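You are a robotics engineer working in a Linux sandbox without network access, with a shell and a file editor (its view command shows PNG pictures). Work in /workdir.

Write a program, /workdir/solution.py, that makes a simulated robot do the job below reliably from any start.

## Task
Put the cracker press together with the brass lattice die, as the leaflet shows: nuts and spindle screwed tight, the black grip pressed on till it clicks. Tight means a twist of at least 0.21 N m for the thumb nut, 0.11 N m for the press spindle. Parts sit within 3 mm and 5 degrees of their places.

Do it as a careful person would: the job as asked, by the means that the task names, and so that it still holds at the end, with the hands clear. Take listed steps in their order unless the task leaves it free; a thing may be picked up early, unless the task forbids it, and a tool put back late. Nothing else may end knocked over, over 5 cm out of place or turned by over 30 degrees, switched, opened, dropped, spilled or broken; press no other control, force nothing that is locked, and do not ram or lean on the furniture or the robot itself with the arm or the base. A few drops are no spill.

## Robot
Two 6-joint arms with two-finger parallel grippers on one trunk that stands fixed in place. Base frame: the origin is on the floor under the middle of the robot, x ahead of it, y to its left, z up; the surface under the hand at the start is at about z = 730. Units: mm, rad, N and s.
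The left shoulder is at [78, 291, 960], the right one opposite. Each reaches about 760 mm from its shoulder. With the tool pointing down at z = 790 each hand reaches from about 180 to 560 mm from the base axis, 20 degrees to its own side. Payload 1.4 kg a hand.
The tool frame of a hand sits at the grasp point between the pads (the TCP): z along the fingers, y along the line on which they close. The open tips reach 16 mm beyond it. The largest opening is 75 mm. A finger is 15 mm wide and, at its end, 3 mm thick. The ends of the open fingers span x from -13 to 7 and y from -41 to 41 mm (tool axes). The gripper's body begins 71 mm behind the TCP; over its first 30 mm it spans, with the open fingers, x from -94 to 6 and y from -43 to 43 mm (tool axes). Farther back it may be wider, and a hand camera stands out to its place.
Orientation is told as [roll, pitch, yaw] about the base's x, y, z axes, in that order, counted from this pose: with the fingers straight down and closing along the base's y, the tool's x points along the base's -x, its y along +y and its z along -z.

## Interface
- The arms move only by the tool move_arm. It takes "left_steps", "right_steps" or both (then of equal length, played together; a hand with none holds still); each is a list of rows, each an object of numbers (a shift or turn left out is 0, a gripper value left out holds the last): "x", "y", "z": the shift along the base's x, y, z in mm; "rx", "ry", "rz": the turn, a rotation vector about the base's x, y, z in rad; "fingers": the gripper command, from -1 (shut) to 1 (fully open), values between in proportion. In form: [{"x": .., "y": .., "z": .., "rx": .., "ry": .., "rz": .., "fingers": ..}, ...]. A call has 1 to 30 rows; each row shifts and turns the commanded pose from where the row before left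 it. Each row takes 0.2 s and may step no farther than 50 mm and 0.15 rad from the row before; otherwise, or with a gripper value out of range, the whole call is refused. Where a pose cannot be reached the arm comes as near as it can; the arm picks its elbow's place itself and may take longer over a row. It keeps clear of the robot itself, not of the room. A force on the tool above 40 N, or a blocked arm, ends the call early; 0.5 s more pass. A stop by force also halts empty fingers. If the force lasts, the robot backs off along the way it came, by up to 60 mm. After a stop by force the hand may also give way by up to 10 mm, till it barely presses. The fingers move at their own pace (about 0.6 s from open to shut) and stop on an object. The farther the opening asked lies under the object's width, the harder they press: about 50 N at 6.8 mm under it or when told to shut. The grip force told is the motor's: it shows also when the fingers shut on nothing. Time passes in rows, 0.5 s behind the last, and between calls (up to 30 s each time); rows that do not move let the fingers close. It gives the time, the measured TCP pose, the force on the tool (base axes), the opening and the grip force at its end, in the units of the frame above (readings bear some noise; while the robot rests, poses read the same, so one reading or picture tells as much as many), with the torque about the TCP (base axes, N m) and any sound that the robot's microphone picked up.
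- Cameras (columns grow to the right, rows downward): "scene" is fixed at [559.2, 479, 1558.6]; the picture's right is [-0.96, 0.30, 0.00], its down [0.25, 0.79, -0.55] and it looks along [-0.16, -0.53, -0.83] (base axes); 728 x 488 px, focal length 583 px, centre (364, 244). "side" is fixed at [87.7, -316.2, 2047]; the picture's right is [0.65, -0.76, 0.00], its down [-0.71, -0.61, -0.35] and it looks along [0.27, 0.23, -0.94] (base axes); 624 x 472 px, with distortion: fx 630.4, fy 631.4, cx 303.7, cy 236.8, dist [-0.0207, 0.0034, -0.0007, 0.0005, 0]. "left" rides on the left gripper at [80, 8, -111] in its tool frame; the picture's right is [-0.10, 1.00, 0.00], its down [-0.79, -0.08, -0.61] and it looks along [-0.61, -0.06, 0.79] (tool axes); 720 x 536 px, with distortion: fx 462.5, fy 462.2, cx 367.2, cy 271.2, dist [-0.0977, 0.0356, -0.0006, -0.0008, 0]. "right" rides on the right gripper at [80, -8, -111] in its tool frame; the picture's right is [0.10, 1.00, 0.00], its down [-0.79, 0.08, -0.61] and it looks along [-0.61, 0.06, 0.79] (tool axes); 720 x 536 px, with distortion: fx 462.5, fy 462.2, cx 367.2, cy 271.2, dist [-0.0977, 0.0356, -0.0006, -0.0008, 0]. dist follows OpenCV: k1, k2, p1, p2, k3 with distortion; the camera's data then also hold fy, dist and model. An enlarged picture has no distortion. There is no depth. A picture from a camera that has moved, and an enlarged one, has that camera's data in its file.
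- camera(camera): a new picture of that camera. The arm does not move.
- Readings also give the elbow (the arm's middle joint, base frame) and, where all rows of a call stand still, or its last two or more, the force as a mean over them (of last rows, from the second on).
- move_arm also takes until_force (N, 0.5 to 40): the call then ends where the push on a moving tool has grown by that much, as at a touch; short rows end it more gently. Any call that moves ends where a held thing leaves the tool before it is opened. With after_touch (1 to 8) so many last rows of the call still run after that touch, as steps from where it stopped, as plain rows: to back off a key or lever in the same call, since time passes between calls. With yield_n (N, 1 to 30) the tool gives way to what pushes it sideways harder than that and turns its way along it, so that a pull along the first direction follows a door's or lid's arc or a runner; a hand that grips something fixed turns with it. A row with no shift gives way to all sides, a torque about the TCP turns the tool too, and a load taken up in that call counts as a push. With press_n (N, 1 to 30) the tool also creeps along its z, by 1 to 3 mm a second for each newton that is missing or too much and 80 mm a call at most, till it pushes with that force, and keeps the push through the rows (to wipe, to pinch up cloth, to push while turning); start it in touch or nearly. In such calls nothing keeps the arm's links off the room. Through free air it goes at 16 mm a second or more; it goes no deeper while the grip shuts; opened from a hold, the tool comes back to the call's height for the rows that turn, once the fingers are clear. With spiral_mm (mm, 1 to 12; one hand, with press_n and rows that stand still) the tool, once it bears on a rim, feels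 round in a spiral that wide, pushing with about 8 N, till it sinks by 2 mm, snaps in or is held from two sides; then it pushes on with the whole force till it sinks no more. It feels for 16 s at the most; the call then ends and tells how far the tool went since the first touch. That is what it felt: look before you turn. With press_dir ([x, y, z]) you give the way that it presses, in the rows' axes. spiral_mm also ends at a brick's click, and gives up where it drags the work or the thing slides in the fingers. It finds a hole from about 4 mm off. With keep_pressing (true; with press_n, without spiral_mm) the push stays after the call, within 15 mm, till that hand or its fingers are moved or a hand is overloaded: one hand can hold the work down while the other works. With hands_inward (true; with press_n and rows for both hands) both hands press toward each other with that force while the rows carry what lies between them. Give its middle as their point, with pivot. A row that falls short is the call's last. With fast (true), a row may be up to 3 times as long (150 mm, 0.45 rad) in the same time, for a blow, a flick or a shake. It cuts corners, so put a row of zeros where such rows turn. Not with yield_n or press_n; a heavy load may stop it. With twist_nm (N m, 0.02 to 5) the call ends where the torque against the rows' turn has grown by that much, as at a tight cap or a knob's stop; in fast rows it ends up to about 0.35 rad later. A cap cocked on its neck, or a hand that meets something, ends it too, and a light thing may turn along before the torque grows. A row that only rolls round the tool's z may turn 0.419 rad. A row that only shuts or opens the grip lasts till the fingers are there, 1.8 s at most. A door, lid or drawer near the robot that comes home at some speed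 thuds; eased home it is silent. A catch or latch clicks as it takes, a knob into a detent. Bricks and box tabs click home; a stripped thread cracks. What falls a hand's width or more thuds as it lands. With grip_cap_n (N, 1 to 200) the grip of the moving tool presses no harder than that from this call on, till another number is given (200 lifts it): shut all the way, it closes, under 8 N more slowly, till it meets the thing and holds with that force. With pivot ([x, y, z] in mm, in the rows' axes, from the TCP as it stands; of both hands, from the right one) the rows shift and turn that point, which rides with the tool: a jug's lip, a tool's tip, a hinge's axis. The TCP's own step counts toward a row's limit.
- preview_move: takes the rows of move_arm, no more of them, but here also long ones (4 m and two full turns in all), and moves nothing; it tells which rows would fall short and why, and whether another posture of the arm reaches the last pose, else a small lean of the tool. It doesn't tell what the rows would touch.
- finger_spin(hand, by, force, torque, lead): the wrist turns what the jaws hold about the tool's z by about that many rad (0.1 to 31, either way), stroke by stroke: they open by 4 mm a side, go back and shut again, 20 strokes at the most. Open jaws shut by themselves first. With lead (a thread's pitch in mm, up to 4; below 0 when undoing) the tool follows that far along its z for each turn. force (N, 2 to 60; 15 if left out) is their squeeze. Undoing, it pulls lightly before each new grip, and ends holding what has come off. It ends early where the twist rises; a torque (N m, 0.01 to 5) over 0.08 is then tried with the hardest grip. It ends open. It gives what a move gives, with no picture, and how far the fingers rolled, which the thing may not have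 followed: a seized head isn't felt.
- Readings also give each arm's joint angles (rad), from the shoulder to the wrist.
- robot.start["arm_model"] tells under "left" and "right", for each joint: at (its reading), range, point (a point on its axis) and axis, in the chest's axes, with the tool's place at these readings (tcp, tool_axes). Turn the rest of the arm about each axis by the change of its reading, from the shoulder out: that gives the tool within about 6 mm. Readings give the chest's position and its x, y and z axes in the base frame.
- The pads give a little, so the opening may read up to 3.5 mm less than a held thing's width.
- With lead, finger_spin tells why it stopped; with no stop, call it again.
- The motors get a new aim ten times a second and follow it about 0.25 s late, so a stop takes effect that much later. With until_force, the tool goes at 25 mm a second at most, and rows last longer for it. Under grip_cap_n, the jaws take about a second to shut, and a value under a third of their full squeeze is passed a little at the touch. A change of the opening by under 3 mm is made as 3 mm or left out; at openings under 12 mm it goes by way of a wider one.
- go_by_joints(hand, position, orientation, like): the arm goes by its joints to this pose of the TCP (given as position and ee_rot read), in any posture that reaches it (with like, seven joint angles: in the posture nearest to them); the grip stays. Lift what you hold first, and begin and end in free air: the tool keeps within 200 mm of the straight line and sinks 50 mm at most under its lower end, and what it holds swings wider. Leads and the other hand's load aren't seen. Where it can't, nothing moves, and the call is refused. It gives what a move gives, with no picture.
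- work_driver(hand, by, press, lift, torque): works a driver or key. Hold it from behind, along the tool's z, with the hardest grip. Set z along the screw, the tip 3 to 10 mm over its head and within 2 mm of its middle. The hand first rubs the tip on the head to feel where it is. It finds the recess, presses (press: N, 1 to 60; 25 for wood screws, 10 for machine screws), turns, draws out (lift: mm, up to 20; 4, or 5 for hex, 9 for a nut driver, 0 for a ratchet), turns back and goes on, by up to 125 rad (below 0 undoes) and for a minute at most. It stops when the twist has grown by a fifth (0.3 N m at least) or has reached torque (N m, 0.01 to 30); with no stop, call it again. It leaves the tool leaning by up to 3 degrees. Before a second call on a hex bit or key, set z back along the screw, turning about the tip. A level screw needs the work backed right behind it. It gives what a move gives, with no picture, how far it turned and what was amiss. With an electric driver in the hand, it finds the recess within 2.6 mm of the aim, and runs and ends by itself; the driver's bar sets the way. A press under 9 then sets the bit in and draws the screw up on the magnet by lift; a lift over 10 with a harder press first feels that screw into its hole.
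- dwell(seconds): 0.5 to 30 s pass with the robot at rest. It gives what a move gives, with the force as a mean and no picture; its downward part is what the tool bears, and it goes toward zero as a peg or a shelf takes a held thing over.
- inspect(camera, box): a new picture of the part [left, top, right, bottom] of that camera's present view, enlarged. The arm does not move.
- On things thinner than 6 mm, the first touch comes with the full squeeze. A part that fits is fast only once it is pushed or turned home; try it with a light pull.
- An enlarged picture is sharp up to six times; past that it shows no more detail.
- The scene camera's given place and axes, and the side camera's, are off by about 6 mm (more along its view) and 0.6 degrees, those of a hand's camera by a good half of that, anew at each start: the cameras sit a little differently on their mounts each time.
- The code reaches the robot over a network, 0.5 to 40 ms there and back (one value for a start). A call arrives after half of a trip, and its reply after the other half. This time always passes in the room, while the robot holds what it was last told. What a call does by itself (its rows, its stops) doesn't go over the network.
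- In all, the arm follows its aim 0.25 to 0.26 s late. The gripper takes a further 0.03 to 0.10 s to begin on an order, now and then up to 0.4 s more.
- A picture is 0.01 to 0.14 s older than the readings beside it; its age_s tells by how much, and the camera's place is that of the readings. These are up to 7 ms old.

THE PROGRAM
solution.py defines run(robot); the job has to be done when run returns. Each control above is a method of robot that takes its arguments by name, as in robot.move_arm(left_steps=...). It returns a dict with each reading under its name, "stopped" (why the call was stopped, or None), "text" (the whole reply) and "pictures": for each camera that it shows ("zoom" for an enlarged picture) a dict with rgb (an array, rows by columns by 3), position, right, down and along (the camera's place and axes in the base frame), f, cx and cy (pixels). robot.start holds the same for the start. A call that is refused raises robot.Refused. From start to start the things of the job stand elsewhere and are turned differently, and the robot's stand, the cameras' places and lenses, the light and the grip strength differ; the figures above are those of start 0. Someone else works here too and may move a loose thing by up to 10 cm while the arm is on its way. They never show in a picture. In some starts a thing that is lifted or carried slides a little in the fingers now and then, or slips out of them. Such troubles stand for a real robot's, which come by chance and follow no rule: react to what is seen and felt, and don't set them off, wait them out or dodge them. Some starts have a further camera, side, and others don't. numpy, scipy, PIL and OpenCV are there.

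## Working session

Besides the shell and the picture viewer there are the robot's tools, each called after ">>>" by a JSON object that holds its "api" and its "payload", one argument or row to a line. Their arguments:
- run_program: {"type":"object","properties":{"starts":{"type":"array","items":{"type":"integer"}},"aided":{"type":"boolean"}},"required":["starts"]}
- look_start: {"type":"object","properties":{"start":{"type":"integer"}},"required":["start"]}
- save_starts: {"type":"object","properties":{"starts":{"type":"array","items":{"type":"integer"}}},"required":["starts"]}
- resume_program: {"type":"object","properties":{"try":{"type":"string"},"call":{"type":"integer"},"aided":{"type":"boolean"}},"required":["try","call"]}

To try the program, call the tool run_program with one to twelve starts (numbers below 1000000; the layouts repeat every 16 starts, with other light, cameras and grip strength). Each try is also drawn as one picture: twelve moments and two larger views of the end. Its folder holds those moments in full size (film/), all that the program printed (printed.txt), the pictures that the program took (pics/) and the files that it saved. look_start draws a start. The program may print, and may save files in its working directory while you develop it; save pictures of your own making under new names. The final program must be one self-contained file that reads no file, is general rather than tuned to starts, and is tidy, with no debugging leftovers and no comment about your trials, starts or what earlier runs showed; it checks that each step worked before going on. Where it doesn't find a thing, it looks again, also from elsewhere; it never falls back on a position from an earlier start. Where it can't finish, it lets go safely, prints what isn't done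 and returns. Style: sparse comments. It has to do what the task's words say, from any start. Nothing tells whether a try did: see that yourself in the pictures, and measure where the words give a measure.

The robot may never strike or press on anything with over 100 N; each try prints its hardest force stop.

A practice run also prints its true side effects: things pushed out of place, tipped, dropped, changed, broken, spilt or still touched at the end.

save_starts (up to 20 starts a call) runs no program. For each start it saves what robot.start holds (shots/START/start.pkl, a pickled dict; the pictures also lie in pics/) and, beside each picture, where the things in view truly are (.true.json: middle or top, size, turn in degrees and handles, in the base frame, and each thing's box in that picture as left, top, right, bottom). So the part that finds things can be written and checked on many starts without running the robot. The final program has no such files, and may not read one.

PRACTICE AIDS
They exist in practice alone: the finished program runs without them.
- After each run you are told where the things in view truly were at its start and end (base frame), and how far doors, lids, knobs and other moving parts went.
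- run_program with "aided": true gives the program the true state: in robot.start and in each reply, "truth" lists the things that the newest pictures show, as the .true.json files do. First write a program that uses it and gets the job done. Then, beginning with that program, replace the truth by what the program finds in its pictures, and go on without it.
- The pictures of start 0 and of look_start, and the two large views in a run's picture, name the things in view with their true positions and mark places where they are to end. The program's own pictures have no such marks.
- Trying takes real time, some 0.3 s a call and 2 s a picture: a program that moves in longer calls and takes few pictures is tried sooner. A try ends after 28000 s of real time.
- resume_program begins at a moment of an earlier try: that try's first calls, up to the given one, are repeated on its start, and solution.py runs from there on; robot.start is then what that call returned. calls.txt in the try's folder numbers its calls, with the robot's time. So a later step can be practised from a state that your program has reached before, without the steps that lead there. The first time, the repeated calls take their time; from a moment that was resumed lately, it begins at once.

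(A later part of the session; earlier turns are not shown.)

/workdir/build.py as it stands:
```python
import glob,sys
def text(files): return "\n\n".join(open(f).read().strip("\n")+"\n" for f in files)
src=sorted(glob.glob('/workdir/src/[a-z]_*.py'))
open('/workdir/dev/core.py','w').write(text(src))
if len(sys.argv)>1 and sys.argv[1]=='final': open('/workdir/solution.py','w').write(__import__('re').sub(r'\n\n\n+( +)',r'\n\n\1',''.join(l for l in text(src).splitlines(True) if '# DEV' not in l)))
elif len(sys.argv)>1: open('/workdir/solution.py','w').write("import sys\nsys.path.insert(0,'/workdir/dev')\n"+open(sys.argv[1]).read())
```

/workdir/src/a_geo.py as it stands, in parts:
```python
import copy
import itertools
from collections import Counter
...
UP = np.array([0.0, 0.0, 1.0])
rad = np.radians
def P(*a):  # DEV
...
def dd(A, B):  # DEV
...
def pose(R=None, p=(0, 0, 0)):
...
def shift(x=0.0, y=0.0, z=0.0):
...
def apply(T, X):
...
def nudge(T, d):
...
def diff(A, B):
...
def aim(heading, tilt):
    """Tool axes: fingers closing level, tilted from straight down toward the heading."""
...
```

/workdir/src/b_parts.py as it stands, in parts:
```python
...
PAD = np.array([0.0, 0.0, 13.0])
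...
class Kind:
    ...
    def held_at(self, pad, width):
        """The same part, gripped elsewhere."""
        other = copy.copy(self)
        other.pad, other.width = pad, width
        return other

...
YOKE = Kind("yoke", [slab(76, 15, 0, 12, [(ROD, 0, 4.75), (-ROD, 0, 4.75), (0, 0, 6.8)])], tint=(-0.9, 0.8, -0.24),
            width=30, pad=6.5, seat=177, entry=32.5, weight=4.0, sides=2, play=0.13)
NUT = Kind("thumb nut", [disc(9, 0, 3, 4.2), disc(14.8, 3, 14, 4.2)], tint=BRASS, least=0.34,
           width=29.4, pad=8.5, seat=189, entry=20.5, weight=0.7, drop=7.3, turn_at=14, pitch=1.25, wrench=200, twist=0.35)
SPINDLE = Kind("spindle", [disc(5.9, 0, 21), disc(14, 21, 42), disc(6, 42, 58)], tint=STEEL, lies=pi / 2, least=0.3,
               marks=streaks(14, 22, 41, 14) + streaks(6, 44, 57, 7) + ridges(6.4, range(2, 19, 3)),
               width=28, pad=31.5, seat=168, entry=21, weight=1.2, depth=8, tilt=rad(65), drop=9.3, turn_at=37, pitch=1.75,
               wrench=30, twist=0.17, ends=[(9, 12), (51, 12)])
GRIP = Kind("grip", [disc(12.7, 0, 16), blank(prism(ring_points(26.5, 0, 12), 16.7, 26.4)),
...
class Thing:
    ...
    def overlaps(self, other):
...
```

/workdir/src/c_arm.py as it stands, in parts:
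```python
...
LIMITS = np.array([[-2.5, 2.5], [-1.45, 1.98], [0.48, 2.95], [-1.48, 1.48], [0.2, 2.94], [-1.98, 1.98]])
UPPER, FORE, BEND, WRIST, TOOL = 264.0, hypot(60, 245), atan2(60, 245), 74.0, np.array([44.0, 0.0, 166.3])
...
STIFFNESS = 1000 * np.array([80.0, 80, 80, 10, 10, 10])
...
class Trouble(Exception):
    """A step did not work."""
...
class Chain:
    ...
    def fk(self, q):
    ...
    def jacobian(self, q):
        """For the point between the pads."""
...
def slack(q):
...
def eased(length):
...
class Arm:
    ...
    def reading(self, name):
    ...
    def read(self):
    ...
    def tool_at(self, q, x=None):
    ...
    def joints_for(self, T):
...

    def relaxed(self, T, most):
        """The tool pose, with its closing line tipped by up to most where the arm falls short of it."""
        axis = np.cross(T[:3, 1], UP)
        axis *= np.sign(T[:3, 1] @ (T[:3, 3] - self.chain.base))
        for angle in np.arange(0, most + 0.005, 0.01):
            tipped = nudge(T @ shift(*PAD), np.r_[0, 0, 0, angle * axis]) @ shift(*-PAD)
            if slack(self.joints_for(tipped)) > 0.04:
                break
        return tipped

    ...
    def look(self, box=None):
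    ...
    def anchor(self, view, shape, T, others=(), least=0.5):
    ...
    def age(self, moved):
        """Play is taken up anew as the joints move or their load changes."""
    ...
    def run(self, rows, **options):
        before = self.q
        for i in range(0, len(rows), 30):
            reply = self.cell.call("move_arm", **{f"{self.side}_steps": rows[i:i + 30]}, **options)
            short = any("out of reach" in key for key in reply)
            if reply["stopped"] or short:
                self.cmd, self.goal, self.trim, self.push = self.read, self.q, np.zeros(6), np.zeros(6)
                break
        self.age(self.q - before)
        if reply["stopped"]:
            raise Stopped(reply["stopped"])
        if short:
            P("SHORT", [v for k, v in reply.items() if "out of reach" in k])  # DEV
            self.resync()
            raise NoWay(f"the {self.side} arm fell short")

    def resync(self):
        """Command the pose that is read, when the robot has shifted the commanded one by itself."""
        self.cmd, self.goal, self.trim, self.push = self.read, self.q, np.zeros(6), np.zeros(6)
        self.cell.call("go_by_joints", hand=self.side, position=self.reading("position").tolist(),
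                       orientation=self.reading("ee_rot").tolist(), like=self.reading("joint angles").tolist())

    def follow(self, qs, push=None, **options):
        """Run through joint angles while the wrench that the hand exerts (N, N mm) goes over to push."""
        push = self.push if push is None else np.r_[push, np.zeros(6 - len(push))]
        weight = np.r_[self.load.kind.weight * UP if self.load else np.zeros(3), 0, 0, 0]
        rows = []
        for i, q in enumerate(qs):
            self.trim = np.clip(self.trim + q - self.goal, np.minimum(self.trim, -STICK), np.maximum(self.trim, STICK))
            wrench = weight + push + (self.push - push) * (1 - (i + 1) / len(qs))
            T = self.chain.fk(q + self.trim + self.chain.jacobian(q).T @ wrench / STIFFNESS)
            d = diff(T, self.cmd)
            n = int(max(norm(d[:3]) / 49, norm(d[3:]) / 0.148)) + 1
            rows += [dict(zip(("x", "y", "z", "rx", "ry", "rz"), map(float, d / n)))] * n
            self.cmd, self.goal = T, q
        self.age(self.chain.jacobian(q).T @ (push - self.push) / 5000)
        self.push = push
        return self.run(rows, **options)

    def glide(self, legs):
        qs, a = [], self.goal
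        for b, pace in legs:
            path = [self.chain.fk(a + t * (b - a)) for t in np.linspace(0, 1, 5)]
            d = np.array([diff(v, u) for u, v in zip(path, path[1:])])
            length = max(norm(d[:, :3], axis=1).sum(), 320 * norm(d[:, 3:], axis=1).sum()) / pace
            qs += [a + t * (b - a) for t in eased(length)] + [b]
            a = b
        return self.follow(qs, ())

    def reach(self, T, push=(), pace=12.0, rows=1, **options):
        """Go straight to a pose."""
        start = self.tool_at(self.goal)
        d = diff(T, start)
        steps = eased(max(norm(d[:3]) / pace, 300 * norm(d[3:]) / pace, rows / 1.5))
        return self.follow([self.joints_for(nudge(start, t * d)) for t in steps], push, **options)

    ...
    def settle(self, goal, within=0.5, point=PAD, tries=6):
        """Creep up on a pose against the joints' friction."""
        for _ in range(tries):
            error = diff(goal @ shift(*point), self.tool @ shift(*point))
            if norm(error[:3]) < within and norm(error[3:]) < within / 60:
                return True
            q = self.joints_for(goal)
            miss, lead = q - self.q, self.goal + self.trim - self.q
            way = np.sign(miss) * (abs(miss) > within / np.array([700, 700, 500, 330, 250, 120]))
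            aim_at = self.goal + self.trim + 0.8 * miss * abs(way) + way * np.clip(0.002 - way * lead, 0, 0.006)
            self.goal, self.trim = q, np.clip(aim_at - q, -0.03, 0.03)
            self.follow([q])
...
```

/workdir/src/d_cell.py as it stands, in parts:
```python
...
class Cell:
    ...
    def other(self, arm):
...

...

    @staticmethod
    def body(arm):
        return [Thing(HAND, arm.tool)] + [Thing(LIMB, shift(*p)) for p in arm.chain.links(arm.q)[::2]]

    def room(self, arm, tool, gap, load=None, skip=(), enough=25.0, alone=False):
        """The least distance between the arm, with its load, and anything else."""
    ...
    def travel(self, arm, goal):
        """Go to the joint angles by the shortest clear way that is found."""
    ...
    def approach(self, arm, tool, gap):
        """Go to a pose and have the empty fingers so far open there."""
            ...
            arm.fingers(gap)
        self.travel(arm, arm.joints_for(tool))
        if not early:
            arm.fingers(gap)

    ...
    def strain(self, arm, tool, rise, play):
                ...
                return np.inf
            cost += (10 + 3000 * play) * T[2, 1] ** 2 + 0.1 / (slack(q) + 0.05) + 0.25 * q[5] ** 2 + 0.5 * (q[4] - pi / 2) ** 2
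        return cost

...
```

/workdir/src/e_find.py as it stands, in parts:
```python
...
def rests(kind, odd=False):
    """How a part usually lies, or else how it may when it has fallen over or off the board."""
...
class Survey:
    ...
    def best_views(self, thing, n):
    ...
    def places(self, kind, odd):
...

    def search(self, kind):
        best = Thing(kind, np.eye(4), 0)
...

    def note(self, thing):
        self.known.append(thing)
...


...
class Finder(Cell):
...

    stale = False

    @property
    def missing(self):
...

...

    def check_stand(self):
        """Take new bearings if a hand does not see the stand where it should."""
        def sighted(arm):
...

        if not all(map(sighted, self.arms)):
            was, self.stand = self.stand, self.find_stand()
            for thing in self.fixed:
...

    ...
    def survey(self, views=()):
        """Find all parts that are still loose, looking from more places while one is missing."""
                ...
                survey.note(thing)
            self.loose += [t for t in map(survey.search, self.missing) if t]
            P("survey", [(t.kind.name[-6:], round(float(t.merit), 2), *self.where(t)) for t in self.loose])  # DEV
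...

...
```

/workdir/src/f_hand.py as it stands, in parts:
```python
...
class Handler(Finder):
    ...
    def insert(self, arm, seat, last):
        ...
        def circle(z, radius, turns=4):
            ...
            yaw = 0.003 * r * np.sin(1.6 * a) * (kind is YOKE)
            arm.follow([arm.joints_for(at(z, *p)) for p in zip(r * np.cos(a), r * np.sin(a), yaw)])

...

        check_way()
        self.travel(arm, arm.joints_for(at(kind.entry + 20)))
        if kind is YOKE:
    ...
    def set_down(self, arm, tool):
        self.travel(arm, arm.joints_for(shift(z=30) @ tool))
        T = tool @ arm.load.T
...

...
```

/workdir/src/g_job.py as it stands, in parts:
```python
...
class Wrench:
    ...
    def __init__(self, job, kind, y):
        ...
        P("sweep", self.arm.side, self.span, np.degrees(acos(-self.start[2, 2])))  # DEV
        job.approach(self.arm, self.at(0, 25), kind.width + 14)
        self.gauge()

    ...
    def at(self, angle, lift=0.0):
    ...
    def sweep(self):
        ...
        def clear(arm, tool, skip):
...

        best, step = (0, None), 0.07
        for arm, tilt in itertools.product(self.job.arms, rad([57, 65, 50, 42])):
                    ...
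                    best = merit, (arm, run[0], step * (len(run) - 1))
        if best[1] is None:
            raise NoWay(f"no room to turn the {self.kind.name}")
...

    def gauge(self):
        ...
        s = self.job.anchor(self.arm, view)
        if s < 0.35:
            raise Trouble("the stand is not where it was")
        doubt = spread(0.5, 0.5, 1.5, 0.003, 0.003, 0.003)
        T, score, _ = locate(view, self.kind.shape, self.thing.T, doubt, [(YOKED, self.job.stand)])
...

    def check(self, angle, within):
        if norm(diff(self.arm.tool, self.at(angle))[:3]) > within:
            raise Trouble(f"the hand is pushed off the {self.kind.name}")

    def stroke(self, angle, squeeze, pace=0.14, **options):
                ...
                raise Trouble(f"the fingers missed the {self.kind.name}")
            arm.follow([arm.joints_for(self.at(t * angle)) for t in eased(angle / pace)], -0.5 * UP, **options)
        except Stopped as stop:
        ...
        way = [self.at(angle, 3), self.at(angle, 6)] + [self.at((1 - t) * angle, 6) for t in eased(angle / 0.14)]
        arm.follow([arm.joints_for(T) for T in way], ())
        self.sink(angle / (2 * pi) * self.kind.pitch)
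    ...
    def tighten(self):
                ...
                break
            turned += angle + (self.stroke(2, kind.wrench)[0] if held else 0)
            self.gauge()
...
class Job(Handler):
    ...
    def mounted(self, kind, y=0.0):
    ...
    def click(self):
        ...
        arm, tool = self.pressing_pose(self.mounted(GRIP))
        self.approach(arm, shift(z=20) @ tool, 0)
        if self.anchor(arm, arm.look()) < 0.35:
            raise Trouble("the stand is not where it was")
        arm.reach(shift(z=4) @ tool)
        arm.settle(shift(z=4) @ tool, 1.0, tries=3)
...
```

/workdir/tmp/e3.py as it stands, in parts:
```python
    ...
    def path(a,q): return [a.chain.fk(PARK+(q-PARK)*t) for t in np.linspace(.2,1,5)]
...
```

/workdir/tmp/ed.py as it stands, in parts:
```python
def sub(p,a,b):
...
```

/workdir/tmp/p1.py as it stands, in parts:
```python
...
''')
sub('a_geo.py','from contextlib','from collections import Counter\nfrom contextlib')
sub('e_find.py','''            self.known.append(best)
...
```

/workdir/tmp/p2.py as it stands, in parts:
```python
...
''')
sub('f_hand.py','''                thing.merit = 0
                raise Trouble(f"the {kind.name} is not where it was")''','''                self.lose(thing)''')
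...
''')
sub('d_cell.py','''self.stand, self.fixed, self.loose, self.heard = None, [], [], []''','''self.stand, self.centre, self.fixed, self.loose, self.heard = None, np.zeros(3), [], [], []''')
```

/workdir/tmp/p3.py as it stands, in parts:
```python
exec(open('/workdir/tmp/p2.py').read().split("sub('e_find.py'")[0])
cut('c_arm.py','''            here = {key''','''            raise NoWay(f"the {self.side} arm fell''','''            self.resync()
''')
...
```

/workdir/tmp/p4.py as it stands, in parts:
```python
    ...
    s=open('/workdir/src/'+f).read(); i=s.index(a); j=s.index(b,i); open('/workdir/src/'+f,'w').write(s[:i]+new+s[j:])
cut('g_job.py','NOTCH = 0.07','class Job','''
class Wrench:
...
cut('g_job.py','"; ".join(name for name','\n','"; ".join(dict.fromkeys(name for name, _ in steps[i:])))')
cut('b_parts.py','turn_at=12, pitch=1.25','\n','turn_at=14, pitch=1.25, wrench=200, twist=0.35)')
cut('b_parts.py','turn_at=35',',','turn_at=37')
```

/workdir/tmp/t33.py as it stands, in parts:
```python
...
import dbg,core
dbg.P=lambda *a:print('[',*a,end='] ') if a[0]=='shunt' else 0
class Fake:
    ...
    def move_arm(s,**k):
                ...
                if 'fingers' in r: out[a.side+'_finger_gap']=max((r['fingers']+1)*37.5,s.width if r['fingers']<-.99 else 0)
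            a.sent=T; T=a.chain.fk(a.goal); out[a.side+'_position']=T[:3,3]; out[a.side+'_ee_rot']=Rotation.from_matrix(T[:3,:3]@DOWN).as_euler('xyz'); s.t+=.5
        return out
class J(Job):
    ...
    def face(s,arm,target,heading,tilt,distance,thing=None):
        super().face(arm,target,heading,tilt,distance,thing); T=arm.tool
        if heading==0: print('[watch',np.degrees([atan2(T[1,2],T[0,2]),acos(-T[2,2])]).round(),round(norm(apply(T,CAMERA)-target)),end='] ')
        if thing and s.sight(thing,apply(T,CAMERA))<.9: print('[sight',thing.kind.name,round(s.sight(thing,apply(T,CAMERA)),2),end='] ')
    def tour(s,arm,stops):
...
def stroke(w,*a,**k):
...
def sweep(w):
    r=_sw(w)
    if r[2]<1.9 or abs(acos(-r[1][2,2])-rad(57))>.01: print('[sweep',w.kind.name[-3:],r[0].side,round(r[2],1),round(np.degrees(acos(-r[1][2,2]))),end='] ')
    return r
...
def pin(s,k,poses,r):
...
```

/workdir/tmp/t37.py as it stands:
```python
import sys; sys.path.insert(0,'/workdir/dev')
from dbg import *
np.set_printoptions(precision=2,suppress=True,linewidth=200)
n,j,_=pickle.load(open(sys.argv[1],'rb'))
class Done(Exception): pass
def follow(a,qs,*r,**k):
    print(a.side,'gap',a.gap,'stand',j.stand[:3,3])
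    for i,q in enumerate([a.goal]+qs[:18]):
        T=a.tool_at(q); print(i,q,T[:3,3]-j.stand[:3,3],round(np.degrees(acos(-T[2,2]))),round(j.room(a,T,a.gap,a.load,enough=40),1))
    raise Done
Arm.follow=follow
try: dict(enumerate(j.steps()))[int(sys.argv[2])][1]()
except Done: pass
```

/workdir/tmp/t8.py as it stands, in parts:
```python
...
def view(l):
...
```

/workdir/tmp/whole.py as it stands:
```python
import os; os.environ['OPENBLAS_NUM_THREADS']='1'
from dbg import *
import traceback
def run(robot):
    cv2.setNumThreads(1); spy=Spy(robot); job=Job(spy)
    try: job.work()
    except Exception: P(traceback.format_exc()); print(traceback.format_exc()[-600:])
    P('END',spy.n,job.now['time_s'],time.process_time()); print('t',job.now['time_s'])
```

```bash
cd /workdir/tmp; sed -i 's/\[a.goal\]+qs\[:18\]/([a.goal]+qs)[::2]/; s/for i,q in enumerate(\(.*\)):$/for i,q in enumerate(\1):/' t37.py; python3 t37.py ../runs/038_start39/ck_03.pkl 3; sed -n '/===== 3 /,/===== 4 /p' ../runs/038_start39/log.txt | sed -n '3,12p' | cut -c1-130; ls ../runs/038_start39/film
```

```text
right gap 61.1 stand [547.39 -77.95 742.  ]
0 [0.43 1.27 0.24 1.42 1.64 0.55] [ -1.21  -0.36 127.76] 11 1.8
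1 [0.43 1.25 0.25 1.42 1.64 0.55] [ -0.3    0.04 131.7 ] 12 2.0
2 [0.43 1.22 0.27 1.41 1.64 0.55] [  2.03   1.09 142.67] 13 1.5
3 [0.43 1.18 0.29 1.39 1.64 0.55] [  5.09   2.47 159.43] 15 3.0
4 [0.43 1.12 0.33 1.36 1.64 0.55] [  8.09   3.81 180.72] 18 8.2
5 [0.43 1.05 0.37 1.33 1.64 0.55] [ 10.36   4.83 205.21] 21 14.5
6 [0.43 0.98 0.41 1.3  1.64 0.55] [ 11.4    5.29 231.47] 24 21.7
7 [0.42 0.9  0.45 1.27 1.64 0.55] [ 11.01   5.12 258.05] 27 40.0
8 [0.42 0.83 0.5  1.24 1.64 0.55] [  9.26   4.33 283.5 ] 31 40.0
9 [0.42 0.77 0.53 1.22 1.64 0.55] [  6.54   3.11 306.39] 34 40.0
10 [0.42 0.72 0.57 1.2  1.64 0.55] [  3.43   1.72 325.39] 36 40.0
11 [0.42 0.68 0.59 1.18 1.64 0.55] [  0.67   0.48 339.24] 38 40.0
12 [0.42 0.66 0.6  1.17 1.64 0.55] [ -1.01  -0.27 346.75] 39 40.0
13 [0.42 0.65 0.6  1.17 1.64 0.55] [ -1.24  -0.38 347.75] 39 40.0
14 [0.39 0.62 0.65 1.17 1.63 0.53] [ -1.56 -21.94 346.91] 38 40.0
15 [0.29 0.53 0.78 1.17 1.63 0.46] [ -7.97 -77.46 343.91] 35 40.0
16 [0.15 0.41 0.97 1.18 1.62 0.38] [ -29.96 -150.72  337.56] 31 40.0
17 [-0.01  0.28  1.18  1.18  1.6   0.27] [ -71.32 -223.61  327.03] 27 40.0
18 [-0.17  0.14  1.39  1.19  1.59  0.17] [-126.04 -281.16  312.82] 23 40.0
19 [-0.31  0.02  1.57  1.2   1.58  0.09] [-180.96 -316.95  297.3 ] 19 40.0
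20 [-0.41 -0.07  1.7   1.2   1.57  0.02] [-221.92 -333.7   284.54] 16 40.0
21 [-0.45 -0.1   1.75  1.2   1.57  0.  ] [-237.62 -338.18  279.31] 15 40.0
   STOP 101 move_arm stopped in row 13 (right hand): the arm was blocked; the commanded pose is now the measured one
TROUBLE stopped in row 13 (right hand): the arm was blocked; the commanded pose is now the measured one 101 160.8
SHORT ['row 1 (row 1: joint 3, 4 at its end (1 is at the shoulder); short by 7.0 mm and 0.0 rad)']
SHORT ['row 1 (row 1: joint 3, 4 at its end (1 is at the shoulder); short by 6.0 mm and 0.0 rad)']
TROUBLE the right arm fell short 106 165.3
SHORT ['row 2 (row 2: joint 4 at its end (1 is at the shoulder); short by 15.0 mm and 0.017 rad)']
SHORT ['row 2 (row 2: joint 4 at its end (1 is at the shoulder); short by 14.0 mm and 0.017 rad)']
TROUBLE the right arm fell short 111 170.1
survey [('barrel', 0.76, 81, 150, 40, 0), ('piston', 0.84, -19, 150, 25, 0), ('collar', 0.81, 67, 275, 8, 0), ('ar die', 0.66, -13
examine barrel 0.58 [80, 149, 40, 0] gone []
00_0s.png
01_53s.png
02_125s.png
03_187s.png
04_301s.png
05_471s.png
06_720s.png
07_953s.png
08_1177s.png
09_1382s.png
10_1706s.png
11_2063s.png
```

```bash
cd /workdir; grep -B3 -A2 "pushed off" runs/038_start39/log.txt | cut -c1-120; for s in 39 33 36; do grep "  gauge" runs/038_start$s/log.txt | awk '{i=($2=="thumb")?4:3; printf "%s/%s ", $i,$(i+1)}' | cut -c1-700; echo; done;  sed -n '/===== 20 /,$p' runs/038_start39/log.txt | cut -c1-160
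```

```text
    stroke 2.03 False 28.8 28.5 11.3 0.04 [ 1.44  1.51 -3.21] 
  gauge thumb nut 0.64 0.68 [ 0.1  -0.38  6.35] count 6.38 [('yoke', 925.0, 0), (944.0, -57.0, 0)]
    stroke 2.03 False 29.1 29.1 12.8 0.09 [ 1.36  0.05 -2.38] 
TROUBLE the hand is pushed off the thumb nut 332 511.4
sweep left 2.0300000000000002 65.0
  gauge thumb nut 0.77 0.57 [-0.    0.16  6.23] count 5.96 [('yoke', 925.0, 0), (944.0, -171.0, 0)]
--
    stroke 2.24 False 28.8 28.2 11.0 0.06 [-1.96  2.34 -2.86] 
    stroke 2.24 False 29.4 29.4 13.4 0.03 [-0.44  1.18  0.38] 
  gauge thumb nut 0.62 0.59 [0.47 0.03 3.46] count 3.34 [('yoke', 925.0, 0), (938.0, 116.0, 0), (941.0, -129.0, 0)]
TROUBLE the hand is pushed off the thumb nut 570 981.0
sweep right 2.24 57.00000000000001
  gauge thumb nut 0.67 0.6 [0.44 0.14 3.43] count 3.4 [('yoke', 925.0, 0), (938.0, 116.0, 0), (941.0, -129.0, 0)]
--
  gauge thumb nut 0.58 0.58 [0.58 0.04 2.14] count 2.08 [('yoke', 925.0, 0), (938.0, 116.0, 0), (940.0, -145.0, 0)]
    stroke 2.24 False 29.4 29.4 14.1 0.08 [-3.05  3.15 -4.14] 
    stroke 2.24 False 28.5 28.2 11.5 0.16 [-1.97  2.2  -2.98] 
TROUBLE the hand is pushed off the thumb nut 625 1098.0
sweep right 2.24 57.00000000000001
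  gauge thumb nut 0.53 0.49 [-0.34 -0.05  1.31] count 1.22 [('yoke', 925.0, 0), (938.0, 116.0, 0), (939.0, -38.0, 0)]
    stroke 2.24 False 29.8 28.2 12.5 0.1 [-5.57  3.76 -3.35] 
TROUBLE the hand is pushed off the thumb nut 647 1143.8
sweep right 2.24 57.00000000000001
  gauge thumb nut 0.65 0.59 [-0.23  0.14  0.64] count 0.82 [('yoke', 925.0, 0), (938.0, 116.0, 0), (939.0, 179.0, 0)]
0.67/0.69 0.64/0.68 0.77/0.57 0.64/0.6 0.78/0.62 0.81/0.63 0.71/0.55 0.72/0.7 0.68/0.59 0.64/0.6 0.62/0.59 0.67/0.6 0.58/0.58 0.53/0.49 0.65/0.59 0.77/0.73 0.72/0.57 0.75/0.57 0.74/0.47 0.68/0.47 0.75/0.5 0.63/0.55 0.51/0.59 0.6/0.69 0.61/0.6 0.65/0.66 0.8/0.55 0.73/0.51 0.69/0.56 0.77/0.59 0.58/0.64 0.67/0.75 0.63/0.7 0.53/0.63 0.66/0.44 0.69/0.48 0.66/0.54 0.67/0.5 0.67/0.5 0.68/0.48 0.67/0.51 0.67/0.47 0.67/0.38 0.68/0.39 0.64/0.46 

0.65/0.5 0.75/0.7 0.75/0.77 0.74/0.81 0.75/0.74 0.76/0.65 0.64/0.64 0.59/0.52 0.54/0.5 0.6/0.5 0.52/0.44 0.55/0.59 0.71/0.54 0.78/0.6 0.78/0.67 0.77/0.65 0.76/0.72 0.76/0.76 0.8/0.81 0.72/0.78 0.52/0.5 0.56/0.64 0.58/0.52 0.55/0.53 0.69/0.48 0.77/0.62 0.76/0.81 0.8/0.81 0.58/0.48 0.48/0.47 0.59/0.52 0.52/0.46 0.63/0.42 0.63/0.49 0.64/0.53 0.64/0.5 0.66/0.49 0.63/0.6 0.6/0.61 0.64/0.56 0.62/0.57 0.63/0.66 0.6/0.63 

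0.69/0.62 0.66/0.62 0.68/0.61 0.79/0.7 0.77/0.66 0.6/0.67 0.69/0.72 0.72/0.59 0.7/0.6 0.66/0.58 0.67/0.61 0.59/0.63 0.65/0.61 0.69/0.68 0.65/0.7 0.73/0.64 0.69/0.67 0.68/0.63 0.75/0.68 0.56/0.59 0.48/0.53 0.53/0.59 0.43/0.55 0.57/0.47 0.67/0.53 0.73/0.61 0.73/0.67 0.72/0.69 0.53/0.59 0.49/0.57 0.57/0.45 0.49/0.53 0.63/0.57 0.51/0.49 0.55/0.59 0.51/0.59 0.55/0.46 0.56/0.59 

===== 20 press the grip home
CHECKPOINT 20 1116 t 2014.0
TROUBLE the stand is not where it was 1119 2019.3
  press 8 [-6.5 -1.1  6.3] [ 0.95 -2.75 -1.7  -0.51 -1.14 -0.22] []
  press 13 [-4.7 -1.5 14.4] [ 0.65 -3.75 -4.3  -0.58 -0.84 -0.3 ] []
  press 18 [-0.8 -2.  23.6] [-1.05 -2.83 -8.44 -1.01 -0.24 -0.08] []
  press 22 [-5.1 -1.3 24.5] [ -1.4   -3.2  -15.09  -1.43   0.51  -0.02] ['snap']
END 1142 2062.5 92.899266434
```

```bash
cd /workdir; head -16 src/a_geo.py; cat >> tmp/ed.py <<'E'
def cut(f,a,b,new):
    s=open('/workdir/src/'+f).read(); i=s.index(a); j=s.index(b,i); open('/workdir/src/'+f,'w').write(s[:i]+new+s[j:])
E
cat > tmp/p5.py <<'E'
import sys; sys.path.insert(0,'/workdir/tmp')
from ed import *
sub('c_arm.py','''    def relaxed(self, T, most):''','''    def joints_near(self, T):
        """Joint angles within their range: where a pose is out of reach, the pads keep their place and the tool leans."""
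        q, weight = self.joints_for(T), np.array([1, 1, 1, 50, 50, 50])
        if slack(q) < 0:
            for _ in range(8):
                q = np.clip(q, *LIMITS.T)
                free = (q > LIMITS[:, 0]) & (q < LIMITS[:, 1])
                miss = weight * diff(T @ shift(*PAD), self.tool_at(q) @ shift(*PAD))
                step = np.linalg.lstsq(weight[:, None] * self.chain.jacobian(q)[:, free], miss, rcond=None)[0]
                q[free] += step * min(1, 0.2 / (norm(step) + 1e-9))
        return np.clip(q, *LIMITS.T)

    def relaxed(self, T, most):''')
sub('c_arm.py','''            short = any("out of reach" in key for key in reply)
''','''            short = any("out of reach" in key for key in reply) or self.reading("joint angles")[3] < BEND
''')
sub('c_arm.py','''        self.age(self.q - before)
''','''        self.age(self.q - before)
        if norm(diff(self.read, self.cmd)[:3]) > 9 and "press_n" not in options:  # DEV
            P("      LAG", self.cell.robot.n, dd(self.read, self.cmd)[:3], self.reading("wrist_force"), self.q)  # DEV
''')
sub('c_arm.py','like=self.reading("joint angles").tolist())','like=np.insert(self.q, 2, 0).tolist())')
sub('c_arm.py','''            T = self.chain.fk(q + self.trim + self.chain.jacobian(q).T @ wrench / STIFFNESS)
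''','''            lead = self.trim + self.chain.jacobian(q).T @ wrench / STIFFNESS
            T = self.chain.fk(np.clip(q + lead, *(LIMITS + (-0.05, 0.05)).T))
''')
sub('c_arm.py','''    def glide(self, legs):''','''    def trace(self, poses, push=None, **options):
        return self.follow([self.joints_near(T) for T in poses], push, **options)

    def glide(self, legs):''')
sub('c_arm.py','self.follow([self.joints_for(nudge(start, t * d)) for t in steps], push, **options)','self.trace([nudge(start, t * d) for t in steps], push, **options)')
sub('c_arm.py','''            q = self.joints_for(goal)
            miss''','''            q = self.joints_near(goal)
            miss''')
sub('f_hand.py','arm.follow([arm.joints_for(at(z, *p)) for p in zip(r * np.cos(a), r * np.sin(a), yaw)])','arm.trace([at(z, *p) for p in zip(r * np.cos(a), r * np.sin(a), yaw)])')
sub('f_hand.py','self.travel(arm, arm.joints_for(at(kind.entry + 20)))','self.travel(arm, arm.joints_near(at(kind.entry + 20)))')
sub('f_hand.py','self.travel(arm, arm.joints_for(shift(z=30) @ tool))','self.travel(arm, arm.joints_near(shift(z=30) @ tool))')
sub('d_cell.py','''        self.travel(arm, arm.joints_for(tool))
        if not early''','''        self.travel(arm, arm.joints_near(tool))
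        if not early''')
sub('d_cell.py','''            cost += (10 + 3000 * play) * T[2, 1] ** 2 + 0.1 / (slack(q) + 0.05) + 0.25 * q[5] ** 2 + 0.5 * (q[4] - pi / 2) ** 2
''','''            cost += (10 + 3000 * play) * T[2, 1] ** 2 + 0.1 / (slack(q) + 0.05) + 3 * max(0.75 - q[2], 0)
            cost += 0.25 * q[5] ** 2 + 0.5 * (q[4] - pi / 2) ** 2
''')
sub('b_parts.py','''        other = copy.copy(self)
        other.pad, other.width = pad, width
''','''        other = object.__new__(Kind)
        vars(other).update(vars(self), pad=pad, width=width)
''')
sub('a_geo.py','import copy\n','')
sub('b_parts.py','turn_at=14, pitch=1.25, wrench=200, twist=0.35)','''pitch=1.25,
           turn_at=13.5, turn_depth=2, turn_tilts=rad([72, 80, 65]), wrench=200, twist=0.35)''')
sub('b_parts.py','''turn_at=37, pitch=1.75,
               wrench=30, twist=0.17, ends''','''pitch=1.75,
               turn_at=38, turn_depth=6, turn_tilts=rad([57, 50, 65, 42]), wrench=30, twist=0.17, ends''')
# survey
cut('e_find.py','    def search(self, kind):','    def note(self','''    def search(self, kind, refuted):
        """The likeliest place of a part that two views agree on; places that a close look has refuted come last."""
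        best, rank = None, 0
        for odd in (False, True):
            poses = rests(kind) + rests(kind, True) * odd
            for place in self.places(kind, odd):
                thing = self.pin(kind, [shift(*place) @ T for T in poses], 6 if len(poses) == 1 else 0.45 * kind.size)
                thing.merit *= 0.85 if odd else 1
                trust = thing.merit * 0.6 ** sum(t.kind is kind and norm(t.middle - thing.middle) < 25 for t in refuted)
                if (trust > rank and thing.merit > kind.least and len(self.best_views(thing, 2)) == 2
                        and not any(thing.overlaps(t) for t in self.known)):
                    best, rank = thing, trust
            if rank > 1.35 * kind.least:
                break
        if best:
            self.note(best)
        return best

''')
sub('e_find.py','self.loose += [t for t in map(survey.search, self.missing) if t]','self.loose += filter(None, [survey.search(kind, self.refuted) for kind in self.missing])')
sub('e_find.py','''    stale = False

    @property''','''    stale, refuted = False, ()

    @property''')
sub('e_find.py','''    @staticmethod
    def lose(*things):
        for thing in things:
            thing.merit = 0
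''','''    def lose(self, *things):
        self.refuted += things
        for thing in things:
            thing.merit = 0
''')
cut('e_find.py','    def check_stand(self):','            was, self.stand','''    def sighted(self, arm):
        stops = [(apply(self.stand, 110 * UP), swing, 35, 300) for swing in (0, 35, -35)]
        return any(view.anchored > 0.52 for stop in stops for view in self.tour(arm, [stop]))

    def expect_stand(self, arm):
        if not self.sighted(arm):
            raise Trouble("the stand is not where it was")

    def check_stand(self):
        """Take new bearings if a hand does not see the stand where it should."""
        if not all(map(self.sighted, self.arms)):
''')
# wrench
sub('g_job.py','''        job.approach(self.arm, self.at(0, 25)''','''        job.expect_stand(self.arm)
        job.approach(self.arm, self.at(0, 25)''')
cut('g_job.py','        best, step = (0, None), 0.07','        if best[1] is None','''        kind, best, step = self.kind, (0, None), 0.07
        for arm, tilt in itertools.product(self.job.arms, kind.turn_tilts):
            run = []
            for heading in np.arange(2.2, -2.2, -step):
                tool = pose(aim(heading, tilt), apply(self.seat, kind.turn_at * UP)) @ shift(z=-kind.turn_depth)
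                qs = [arm.joints_for(shift(z=z) @ tool) for z in (0, 10, 35)]
                fine = (min(map(slack, qs)) > 0.06 and qs[1][2] > 0.65
                        and clear(arm, tool, [self.job.mounted(YOKE)]) and clear(arm, shift(z=7) @ tool, []))
                run = run + [tool] if fine else []
                merit = min(len(run) - 4, 27) - 20 * abs(tilt - kind.turn_tilts[0])
                if merit > best[0]:
                    best = merit, (arm, run[0], step * (len(run) - 1))
''')
sub('g_job.py','''        if s < 0.35:
            raise Trouble("the stand is not where it was")
        doubt''','        doubt')
sub('g_job.py','''        if norm(diff(self.arm.tool, self.at(angle))[:3]) > within:
''','''        if norm(diff(self.arm.tool, self.at(angle))[:3]) > within:
            P("OFF", angle, dd(self.arm.tool, self.at(angle)), dd(self.arm.read, self.arm.cmd), self.arm.trim, self.arm.q, self.arm.reading("wrist_force"))  # DEV
''')
sub('g_job.py','arm.follow([arm.joints_for(self.at(t * angle)) for t in eased(angle / pace)], -0.5 * UP, **options)','arm.trace([self.at(t * angle) for t in eased(angle / pace)], **options)')
sub('g_job.py','arm.follow([arm.joints_for(T) for T in way], ())','arm.trace(way)')
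sub('g_job.py','self.stroke(2, kind.wrench)[0]','self.stroke(1.0, kind.wrench, 0.1)[0]')
sub('g_job.py','''        self.approach(arm, shift(z=20) @ tool, 0)
        if self.anchor(arm, arm.look()) < 0.35:
            raise Trouble("the stand is not where it was")
''','''        self.expect_stand(arm)
        self.approach(arm, shift(z=20) @ tool, 0)
        self.anchor(arm, arm.look())
''')
E
python3 tmp/p5.py; python3 build.py tmp/whole.py; cd tmp; sed -i "s/if r\[2\]<1.9 or abs(acos(-r\[1\]\[2,2\])-rad(57))>.01/if r[2]<1.8 or abs(acos(-r[1][2,2])-w.kind.turn_tilts[0])>.01/; s/views.anchored/x/" t33.py; (python3 t33.py 32 33 34 35 36 37 > o1.txt 2>&1 &  python3 t33.py 38 39 40 41 44 46 > o2.txt 2>&1; wait); cat o1.txt o2.txt | cut -c1-400 | tail -30
```

```text
import copy
import itertools
from collections import Counter
from contextlib import suppress
from functools import cached_property, lru_cache, partial
from math import acos, atan2, cos, hypot, pi, sin

import cv2
import numpy as np
from numpy.linalg import inv, norm
from scipy.spatial import ConvexHull
from scipy.spatial.transform import Rotation

# ---------------------------------------------------------------- poses

DOWN = np.diag([-1.0, 1.0, -1.0])
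  File "/workdir/dev/core.py", line 1866, in place
    arm, last = self.fetch(kind, seat)
                ~~~~~~~~~~^^^^^^^^^^^^
  File "/workdir/dev/core.py", line 1841, in fetch
    self.examine(arm or self.nearest(thing), thing)
    ~~~~~~~~~~~~^^^^^^^^^^^^^^^^^^^^^^^^^^^^^^^^^^^
  File "/workdir/dev/core.py", line 1423, in examine
    self.stash("examine", (self.stand, self.fixed, [seen] + self.loose, [v.lean() for v in views]))  # DEV
                                                                         ~~~~~~^^
  File "/workdir/dev/core.py", line 292, in lean
    v = copy.copy(self)  # DEV
        ^^^^
NameError: name 'copy' is not defined. Did you forget to import 'copy'?
38 Traceback (most recent call last):
  File "/workdir/tmp/t33.py", line 79, in <module>
    try: step()
         ~~~~^^
  File "/workdir/dev/core.py", line 1866, in place
    arm, last = self.fetch(kind, seat)
                ~~~~~~~~~~^^^^^^^^^^^^
  File "/workdir/dev/core.py", line 1841, in fetch
    self.examine(arm or self.nearest(thing), thing)
    ~~~~~~~~~~~~^^^^^^^^^^^^^^^^^^^^^^^^^^^^^^^^^^^
  File "/workdir/dev/core.py", line 1423, in examine
    self.stash("examine", (self.stand, self.fixed, [seen] + self.loose, [v.lean() for v in views]))  # DEV
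                                                                         ~~~~~~^^
  File "/workdir/dev/core.py", line 292, in lean
    v = copy.copy(self)  # DEV
        ^^^^
NameError: name 'copy' is not defined. Did you forget to import 'copy'?
```

```bash
cd /workdir; sed -i '1i import copy  # DEV' src/a_geo.py; python3 build.py tmp/whole.py; cd tmp; python3 - <<'E'
s=open('t33.py').read()
s=s.replace("out[a.side+'_position']=T[:3,3];","out[a.side+'_position']=T[:3,3]; out[a.side+'_joint angles']=np.insert(a.goal,2,0);")
s=s.replace("dbg.P=lambda *a:print('[',*a,end='] ') if a[0]=='shunt' else 0","dbg.P=lambda *a:0")
s=s.replace("        if heading==0: print('[watch'","        if 0: print('[watch'")
open('t33.py','w').write(s)
E
(python3 t33.py 32 33 34 35 36 37 > o1.txt 2>&1 &  python3 t33.py 38 39 40 41 44 46 > o2.txt 2>&1; wait); cat o1.txt o2.txt | cut -c1-400 | tail -14
```

```text
32 [shunt] 2 cpu 39 sim 1365
33 2 cpu 36 sim 1313
34 2 cpu 31 sim 1333
35 2 cpu 36 sim 1307
36 [shunt] 2 cpu 37 sim 1364
37 2 cpu 30 sim 1331
38 2 cpu 30 sim 1326
39 2 cpu 31 sim 1335
40 [bad set in the lattice die 1] 2 cpu 26 sim 1344
41 2 cpu 23 sim 1345
44 2 cpu 26 sim 1358
46 2 cpu 30 sim 1330
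```

>>> {"api": "run_program", "payload": {
  "starts": [39,44,32,36,40,34],
  "aided": true
}}

```text
start 39: the program ran to its end; ended at 2461 s after 1401 calls; force stops 0; side effects: none; picture: runs/039_start39/film.png
truly, at the start (base frame, mm): lattice die middle [495.0, 165.0, 759.0], turned -90.0 degrees; sealing ring middle [366.0, -212.0, 746.0], turned -155.0 degrees; press barrel middle [615.0, 75.0, 782.0], turned -90.0 degrees; piston middle [515.0, 75.0, 767.0], turned -90.0 degrees; barrel collar middle [601.0, 200.0, 749.0], turned 28.0 degrees; press yoke middle [362.0, -68.0, 748.0], turned 79.0 degrees; thumb nut middle [451.0, -342.0, 749.0], turned -108.0 degrees; thumb nut middle [383.0, -390.0, 743.0], turned -172.0 degrees; press spindle middle [523.0, -264.0, 756.0], turned -131.0 degrees; hand grip middle [519.0, -342.0, 757.0], turned -63.0 degrees; press stand middle [535.0, -75.0, 847.0], turned -90.0 degrees; star die middle [400.0, 165.0, 759.0], turned -90.0 degrees
truly, at the end (base frame, mm): lattice die middle [519.0, -60.0, 823.0], turned -174.0 degrees; sealing ring middle [519.0, -61.0, 826.0], turned 137.0 degrees; press barrel middle [518.0, -60.0, 870.0], turned -144.0 degrees; barrel collar middle [519.0, -59.0, 911.0], turned -25.0 degrees; press yoke middle [519.0, -60.0, 925.0], turned 44.0 degrees; thumb nut middle [563.0, -19.0, 938.0], turned 58.0 degrees; thumb nut middle [477.0, -102.0, 938.0], turned -121.0 degrees; press spindle middle [519.0, -60.0, 938.0], turned -141.0 degrees; hand grip middle [519.0, -60.0, 968.0], turned 62.0 degrees; star die middle [400.0, 165.0, 759.0], turned -90.0 degrees; orange t-shirt middle [610.0, -528.0, 752.0], its own corners (two of the hem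, then the upper outer ends) [[633.0, -579.0, 733.0], [604.0, -524.0, 732.0], [672.0, -496.0, 731.0], [495.0, -572.0, 731.0]], the middle of its top edge [575.0, -483.0, 732.0], 22% lying open
t 2461.5

start 44: the program ran to its end; ended at 2221 s after 1263 calls; force stops 0; side effects: none; picture: runs/039_start44/film.png
truly, at the start (base frame, mm): lattice die middle [522.0, 152.0, 759.0], turned 136.0 degrees; sealing ring middle [382.0, 36.0, 746.0], turned 99.0 degrees; press barrel middle [501.0, 45.0, 782.0], turned 106.0 degrees; piston middle [641.0, -156.0, 767.0], turned 103.0 degrees; barrel collar middle [659.0, 163.0, 749.0], turned -146.0 degrees; press yoke middle [405.0, -135.0, 748.0], turned -90.0 degrees; thumb nut middle [367.0, -403.0, 749.0], turned 101.0 degrees; thumb nut middle [525.0, -446.0, 737.0], turned -176.0 degrees; press spindle middle [385.0, -258.0, 756.0], turned 82.0 degrees; hand grip middle [524.0, -264.0, 757.0], turned 119.0 degrees; star die middle [400.0, 115.0, 759.0], turned -90.0 degrees; orange t-shirt middle [610.0, -578.0, 752.0], its own corners (two of the hem, then the upper outer ends) [[633.0, -629.0, 733.0], [604.0, -574.0, 732.0], [672.0, -546.0, 731.0], [495.0, -622.0, 731.0]], the middle of its top edge [575.0, -533.0, 732.0], 22% lying open
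truly, at the end (base frame, mm): lattice die middle [529.0, -124.0, 823.0], turned 143.0 degrees; sealing ring middle [529.0, -124.0, 826.0], turned 49.0 degrees; press barrel middle [529.0, -123.0, 870.0], turned 65.0 degrees; piston middle [529.0, -123.0, 865.0], turned 61.0 degrees; barrel collar middle [528.0, -122.0, 911.0], turned -159.0 degrees; press yoke middle [530.0, -123.0, 925.0], turned 85.0 degrees; thumb nut middle [535.0, -64.0, 937.0], turned -65.0 degrees; thumb nut middle [525.0, -183.0, 938.0], turned 2.0 degrees; press spindle middle [530.0, -123.0, 938.0], turned -145.0 degrees; hand grip middle [530.0, -122.0, 968.0], turned 130.0 degrees; star die middle [400.0, 115.0, 759.0], turned -90.0 degrees; orange t-shirt middle [610.0, -578.0, 752.0], its own corners (two of the hem, then the upper outer ends) [[633.0, -629.0, 733.0], [604.0, -574.0, 732.0], [672.0, -546.0, 731.0], [495.0, -622.0, 731.0]], the middle of its top edge [575.0, -533.0, 732.0], 22% lying open; press stand middle [530.0, -123.0, 847.0], turned -95.0 degrees
t 2220.8

start 32: the program ran to its end; ended at 2203 s after 1277 calls; force stops 0; side effects: none; picture: runs/039_start32/film.png
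truly, at the start (base frame, mm): lattice die middle [470.0, 151.0, 759.0], turned -80.0 degrees; sealing ring middle [377.0, 47.0, 746.0], turned -108.0 degrees; press barrel middle [562.0, 120.0, 782.0], turned 165.0 degrees; piston middle [482.0, 56.0, 767.0], turned -55.0 degrees; barrel collar middle [560.0, 209.0, 749.0], turned 80.0 degrees; press yoke middle [355.0, -85.0, 748.0], turned -90.0 degrees; thumb nut middle [582.0, -108.0, 749.0], turned 52.0 degrees; thumb nut middle [326.0, -324.0, 749.0], turned 76.0 degrees; press spindle middle [598.0, -206.0, 756.0], turned -47.0 degrees; hand grip middle [404.0, -342.0, 757.0], turned -16.0 degrees; press stand middle [485.0, -75.0, 847.0], turned -90.0 degrees; plywood work board middle [570.0, -75.0, 747.0], turned -90.0 degrees; star die middle [350.0, 165.0, 759.0], turned -90.0 degrees
truly, at the end (base frame, mm): lattice die middle [462.0, -91.0, 823.0], turned -176.0 degrees; sealing ring middle [461.0, -91.0, 826.0], turned 140.0 degrees; press barrel middle [462.0, -90.0, 870.0], turned 76.0 degrees; barrel collar middle [460.0, -92.0, 912.0], turned -28.0 degrees; press yoke middle [463.0, -91.0, 925.0], turned -148.0 degrees; thumb nut middle [412.0, -123.0, 939.0], turned -176.0 degrees; thumb nut middle [514.0, -60.0, 937.0], turned 172.0 degrees; press spindle middle [459.0, -2.0, 756.0], turned -32.0 degrees; hand grip middle [404.0, -342.0, 757.0], turned -16.0 degrees; star die middle [350.0, 165.0, 759.0], turned -90.0 degrees; orange t-shirt middle [560.0, -528.0, 752.0], its own corners (two of the hem, then the upper outer ends) [[583.0, -579.0, 733.0], [554.0, -524.0, 732.0], [622.0, -496.0, 731.0], [445.0, -572.0, 731.0]], the middle of its top edge [525.0, -483.0, 732.0], 22%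 lying open; press stand middle [463.0, -92.0, 847.0], turned -148.0 degrees
Stopped, as the spindle is not where it was. Not done: start the spindle; run the spindle down; tighten the spindle; put the grip on; press the grip home
t 2203.4

start 36: the program ran to its end; ended at 2633 s after 1519 calls; force stops 0; side effects: none; picture: runs/039_start36/film.png
truly, at the start (base frame, mm): lattice die middle [593.0, -35.0, 759.0], turned -179.0 degrees; sealing ring middle [343.0, 81.0, 746.0], turned -170.0 degrees; press barrel middle [546.0, 54.0, 782.0], turned 1.0 degrees; piston middle [458.0, 210.0, 767.0], turned 120.0 degrees; barrel collar middle [552.0, 215.0, 749.0], turned 25.0 degrees; press yoke middle [339.0, -38.0, 748.0], turned 55.0 degrees; thumb nut middle [411.0, -264.0, 749.0], turned -77.0 degrees; thumb nut middle [422.0, -212.0, 749.0], turned -90.0 degrees; press spindle middle [571.0, -148.0, 756.0], turned -118.0 degrees; hand grip middle [541.0, -340.0, 757.0], turned 97.0 degrees; press stand middle [485.0, -75.0, 847.0], turned -90.0 degrees; star die middle [350.0, 165.0, 759.0], turned -90.0 degrees; plywood work board middle [570.0, -75.0, 747.0], turned -90.0 degrees
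truly, at the end (base frame, mm): lattice die middle [473.0, -59.0, 823.0], turned 67.0 degrees; sealing ring middle [472.0, -59.0, 826.0], turned 98.0 degrees; press barrel middle [473.0, -59.0, 870.0], turned -14.0 degrees; barrel collar middle [472.0, -58.0, 911.0], turned -52.0 degrees; press yoke middle [473.0, -59.0, 925.0], turned 50.0 degrees; thumb nut middle [512.0, -13.0, 937.0], turned 96.0 degrees; thumb nut middle [436.0, -106.0, 938.0], turned -28.0 degrees; press spindle middle [473.0, -59.0, 938.0], turned 129.0 degrees; hand grip middle [473.0, -59.0, 968.0], turned 131.0 degrees; star die middle [350.0, 165.0, 759.0], turned -90.0 degrees; orange t-shirt middle [560.0, -528.0, 752.0], its own corners (two of the hem, then the upper outer ends) [[583.0, -579.0, 733.0], [554.0, -524.0, 732.0], [622.0, -496.0, 731.0], [445.0, -572.0, 731.0]], the middle of its top edge [525.0, -483.0, 732.0], 22% lying open
t 2632.7

start 40: the program ran to its end; ended at 2398 s after 1332 calls; force stops 0; side effects: none; picture: runs/039_start40/film.png
truly, at the start (base frame, mm): lattice die middle [355.0, -20.0, 759.0], turned -107.0 degrees; sealing ring middle [338.0, 108.0, 746.0], turned 75.0 degrees; press barrel middle [463.0, 265.0, 782.0], turned -131.0 degrees; piston middle [469.0, 150.0, 767.0], turned -180.0 degrees; barrel collar middle [587.0, 231.0, 749.0], turned -160.0 degrees; press yoke middle [573.0, -28.0, 748.0], turned 87.0 degrees; thumb nut middle [531.0, -158.0, 749.0], turned -38.0 degrees; thumb nut middle [579.0, -208.0, 749.0], turned -176.0 degrees; press spindle middle [537.0, -262.0, 756.0], turned -59.0 degrees; hand grip middle [464.0, -290.0, 757.0], turned -45.0 degrees; star die middle [350.0, 215.0,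 759.0], turned -90.0 degrees; orange t-shirt middle [560.0, -478.0, 752.0], its own corners (two of the hem, then the upper outer ends) [[583.0, -529.0, 733.0], [554.0, -474.0, 732.0], [622.0, -446.0, 731.0], [445.0, -522.0, 731.0]], the middle of its top edge [525.0, -433.0, 732.0], 22% lying open; folded teal t-shirt middle [443.0, -777.0, 761.0], turned -89.0 degrees; folded teal t-shirt middle [454.0, -784.0, 740.0], turned -91.0 degrees
truly, at the end (base frame, mm): lattice die middle [407.0, -13.0, 823.0], turned 145.0 degrees; sealing ring middle [407.0, -12.0, 826.0], turned -54.0 degrees; press barrel middle [407.0, -12.0, 870.0], turned 108.0 degrees; piston middle [408.0, -11.0, 865.0], turned 109.0 degrees; barrel collar middle [407.0, -11.0, 911.0], turned 93.0 degrees; press yoke middle [406.0, -12.0, 925.0], turned 21.0 degrees; thumb nut middle [462.0, 10.0, 938.0], turned 112.0 degrees; thumb nut middle [351.0, -34.0, 938.0], turned 145.0 degrees; press spindle middle [406.0, -12.0, 938.0], turned -153.0 degrees; hand grip middle [406.0, -12.0, 968.0], turned -6.0 degrees; star die middle [350.0, 215.0, 759.0], turned -90.0 degrees; orange t-shirt middle [560.0, -478.0, 752.0], its own corners (two of the hem, then the upper outer ends) [[583.0, -529.0, 733.0], [554.0, -474.0, 732.0], [622.0, -446.0, 731.0], [445.0, -522.0, 731.0]], the middle of its top edge [525.0, -433.0, 732.0], 22% lying open
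t 2398.0

start 34: the program ran to its end; ended at 2368 s after 1317 calls; force stops 0; side effects: none; picture: runs/039_start34/film.png
truly, at the start (base frame, mm): lattice die middle [465.0, 222.0, 759.0], turned 168.0 degrees; sealing ring middle [384.0, 89.0, 746.0], turned 100.0 degrees; press barrel middle [579.0, 178.0, 782.0], turned 55.0 degrees; piston middle [485.0, 111.0, 767.0], turned -19.0 degrees; barrel collar middle [582.0, 267.0, 749.0], turned 6.0 degrees; press yoke middle [355.0, -35.0, 748.0], turned -90.0 degrees; thumb nut middle [367.0, -286.0, 749.0], turned 60.0 degrees; thumb nut middle [605.0, -114.0, 749.0], turned -8.0 degrees; press spindle middle [540.0, -278.0, 756.0], turned -15.0 degrees; hand grip middle [441.0, -156.0, 757.0], turned -12.0 degrees; star die middle [350.0, 215.0, 759.0], turned -90.0 degrees; orange t-shirt middle [560.0, -478.0, 752.0], its own corners (two of the hem, then the upper outer ends) [[583.0, -529.0, 733.0], [554.0, -474.0, 732.0], [622.0, -446.0, 731.0], [445.0, -522.0, 731.0]], the middle of its top edge [525.0, -433.0, 732.0], 22% lying open; folded teal t-shirt middle [443.0, -777.0, 761.0], turned -89.0 degrees; folded teal t-shirt middle [454.0, -784.0, 740.0], turned -91.0 degrees
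truly, at the end (base frame, mm): lattice die middle [481.0, -24.0, 823.0], turned 165.0 degrees; sealing ring middle [481.0, -25.0, 826.0], turned 43.0 degrees; press barrel middle [481.0, -24.0, 870.0], turned -2.0 degrees; barrel collar middle [479.0, -24.0, 911.0], turned -41.0 degrees; press yoke middle [481.0, -25.0, 925.0], turned -93.0 degrees; thumb nut middle [479.0, -85.0, 939.0], turned -84.0 degrees; thumb nut middle [485.0, 35.0, 937.0], turned 135.0 degrees; press spindle middle [481.0, -25.0, 945.0], turned -135.0 degrees; hand grip middle [441.0, -156.0, 757.0], turned -12.0 degrees; star die middle [350.0, 215.0, 759.0], turned -90.0 degrees; orange t-shirt middle [560.0, -478.0, 752.0], its own corners (two of the hem, then the upper outer ends) [[583.0, -529.0, 733.0], [554.0, -474.0, 732.0], [622.0, -446.0, 731.0], [445.0, -522.0, 731.0]], the middle of its top edge [525.0, -433.0, 732.0], 22% lying open
Stopped, as the hand is pushed off the spindle. Not done: run the spindle down; tighten the spindle; put the grip on; press the grip home
t 2368.4
```

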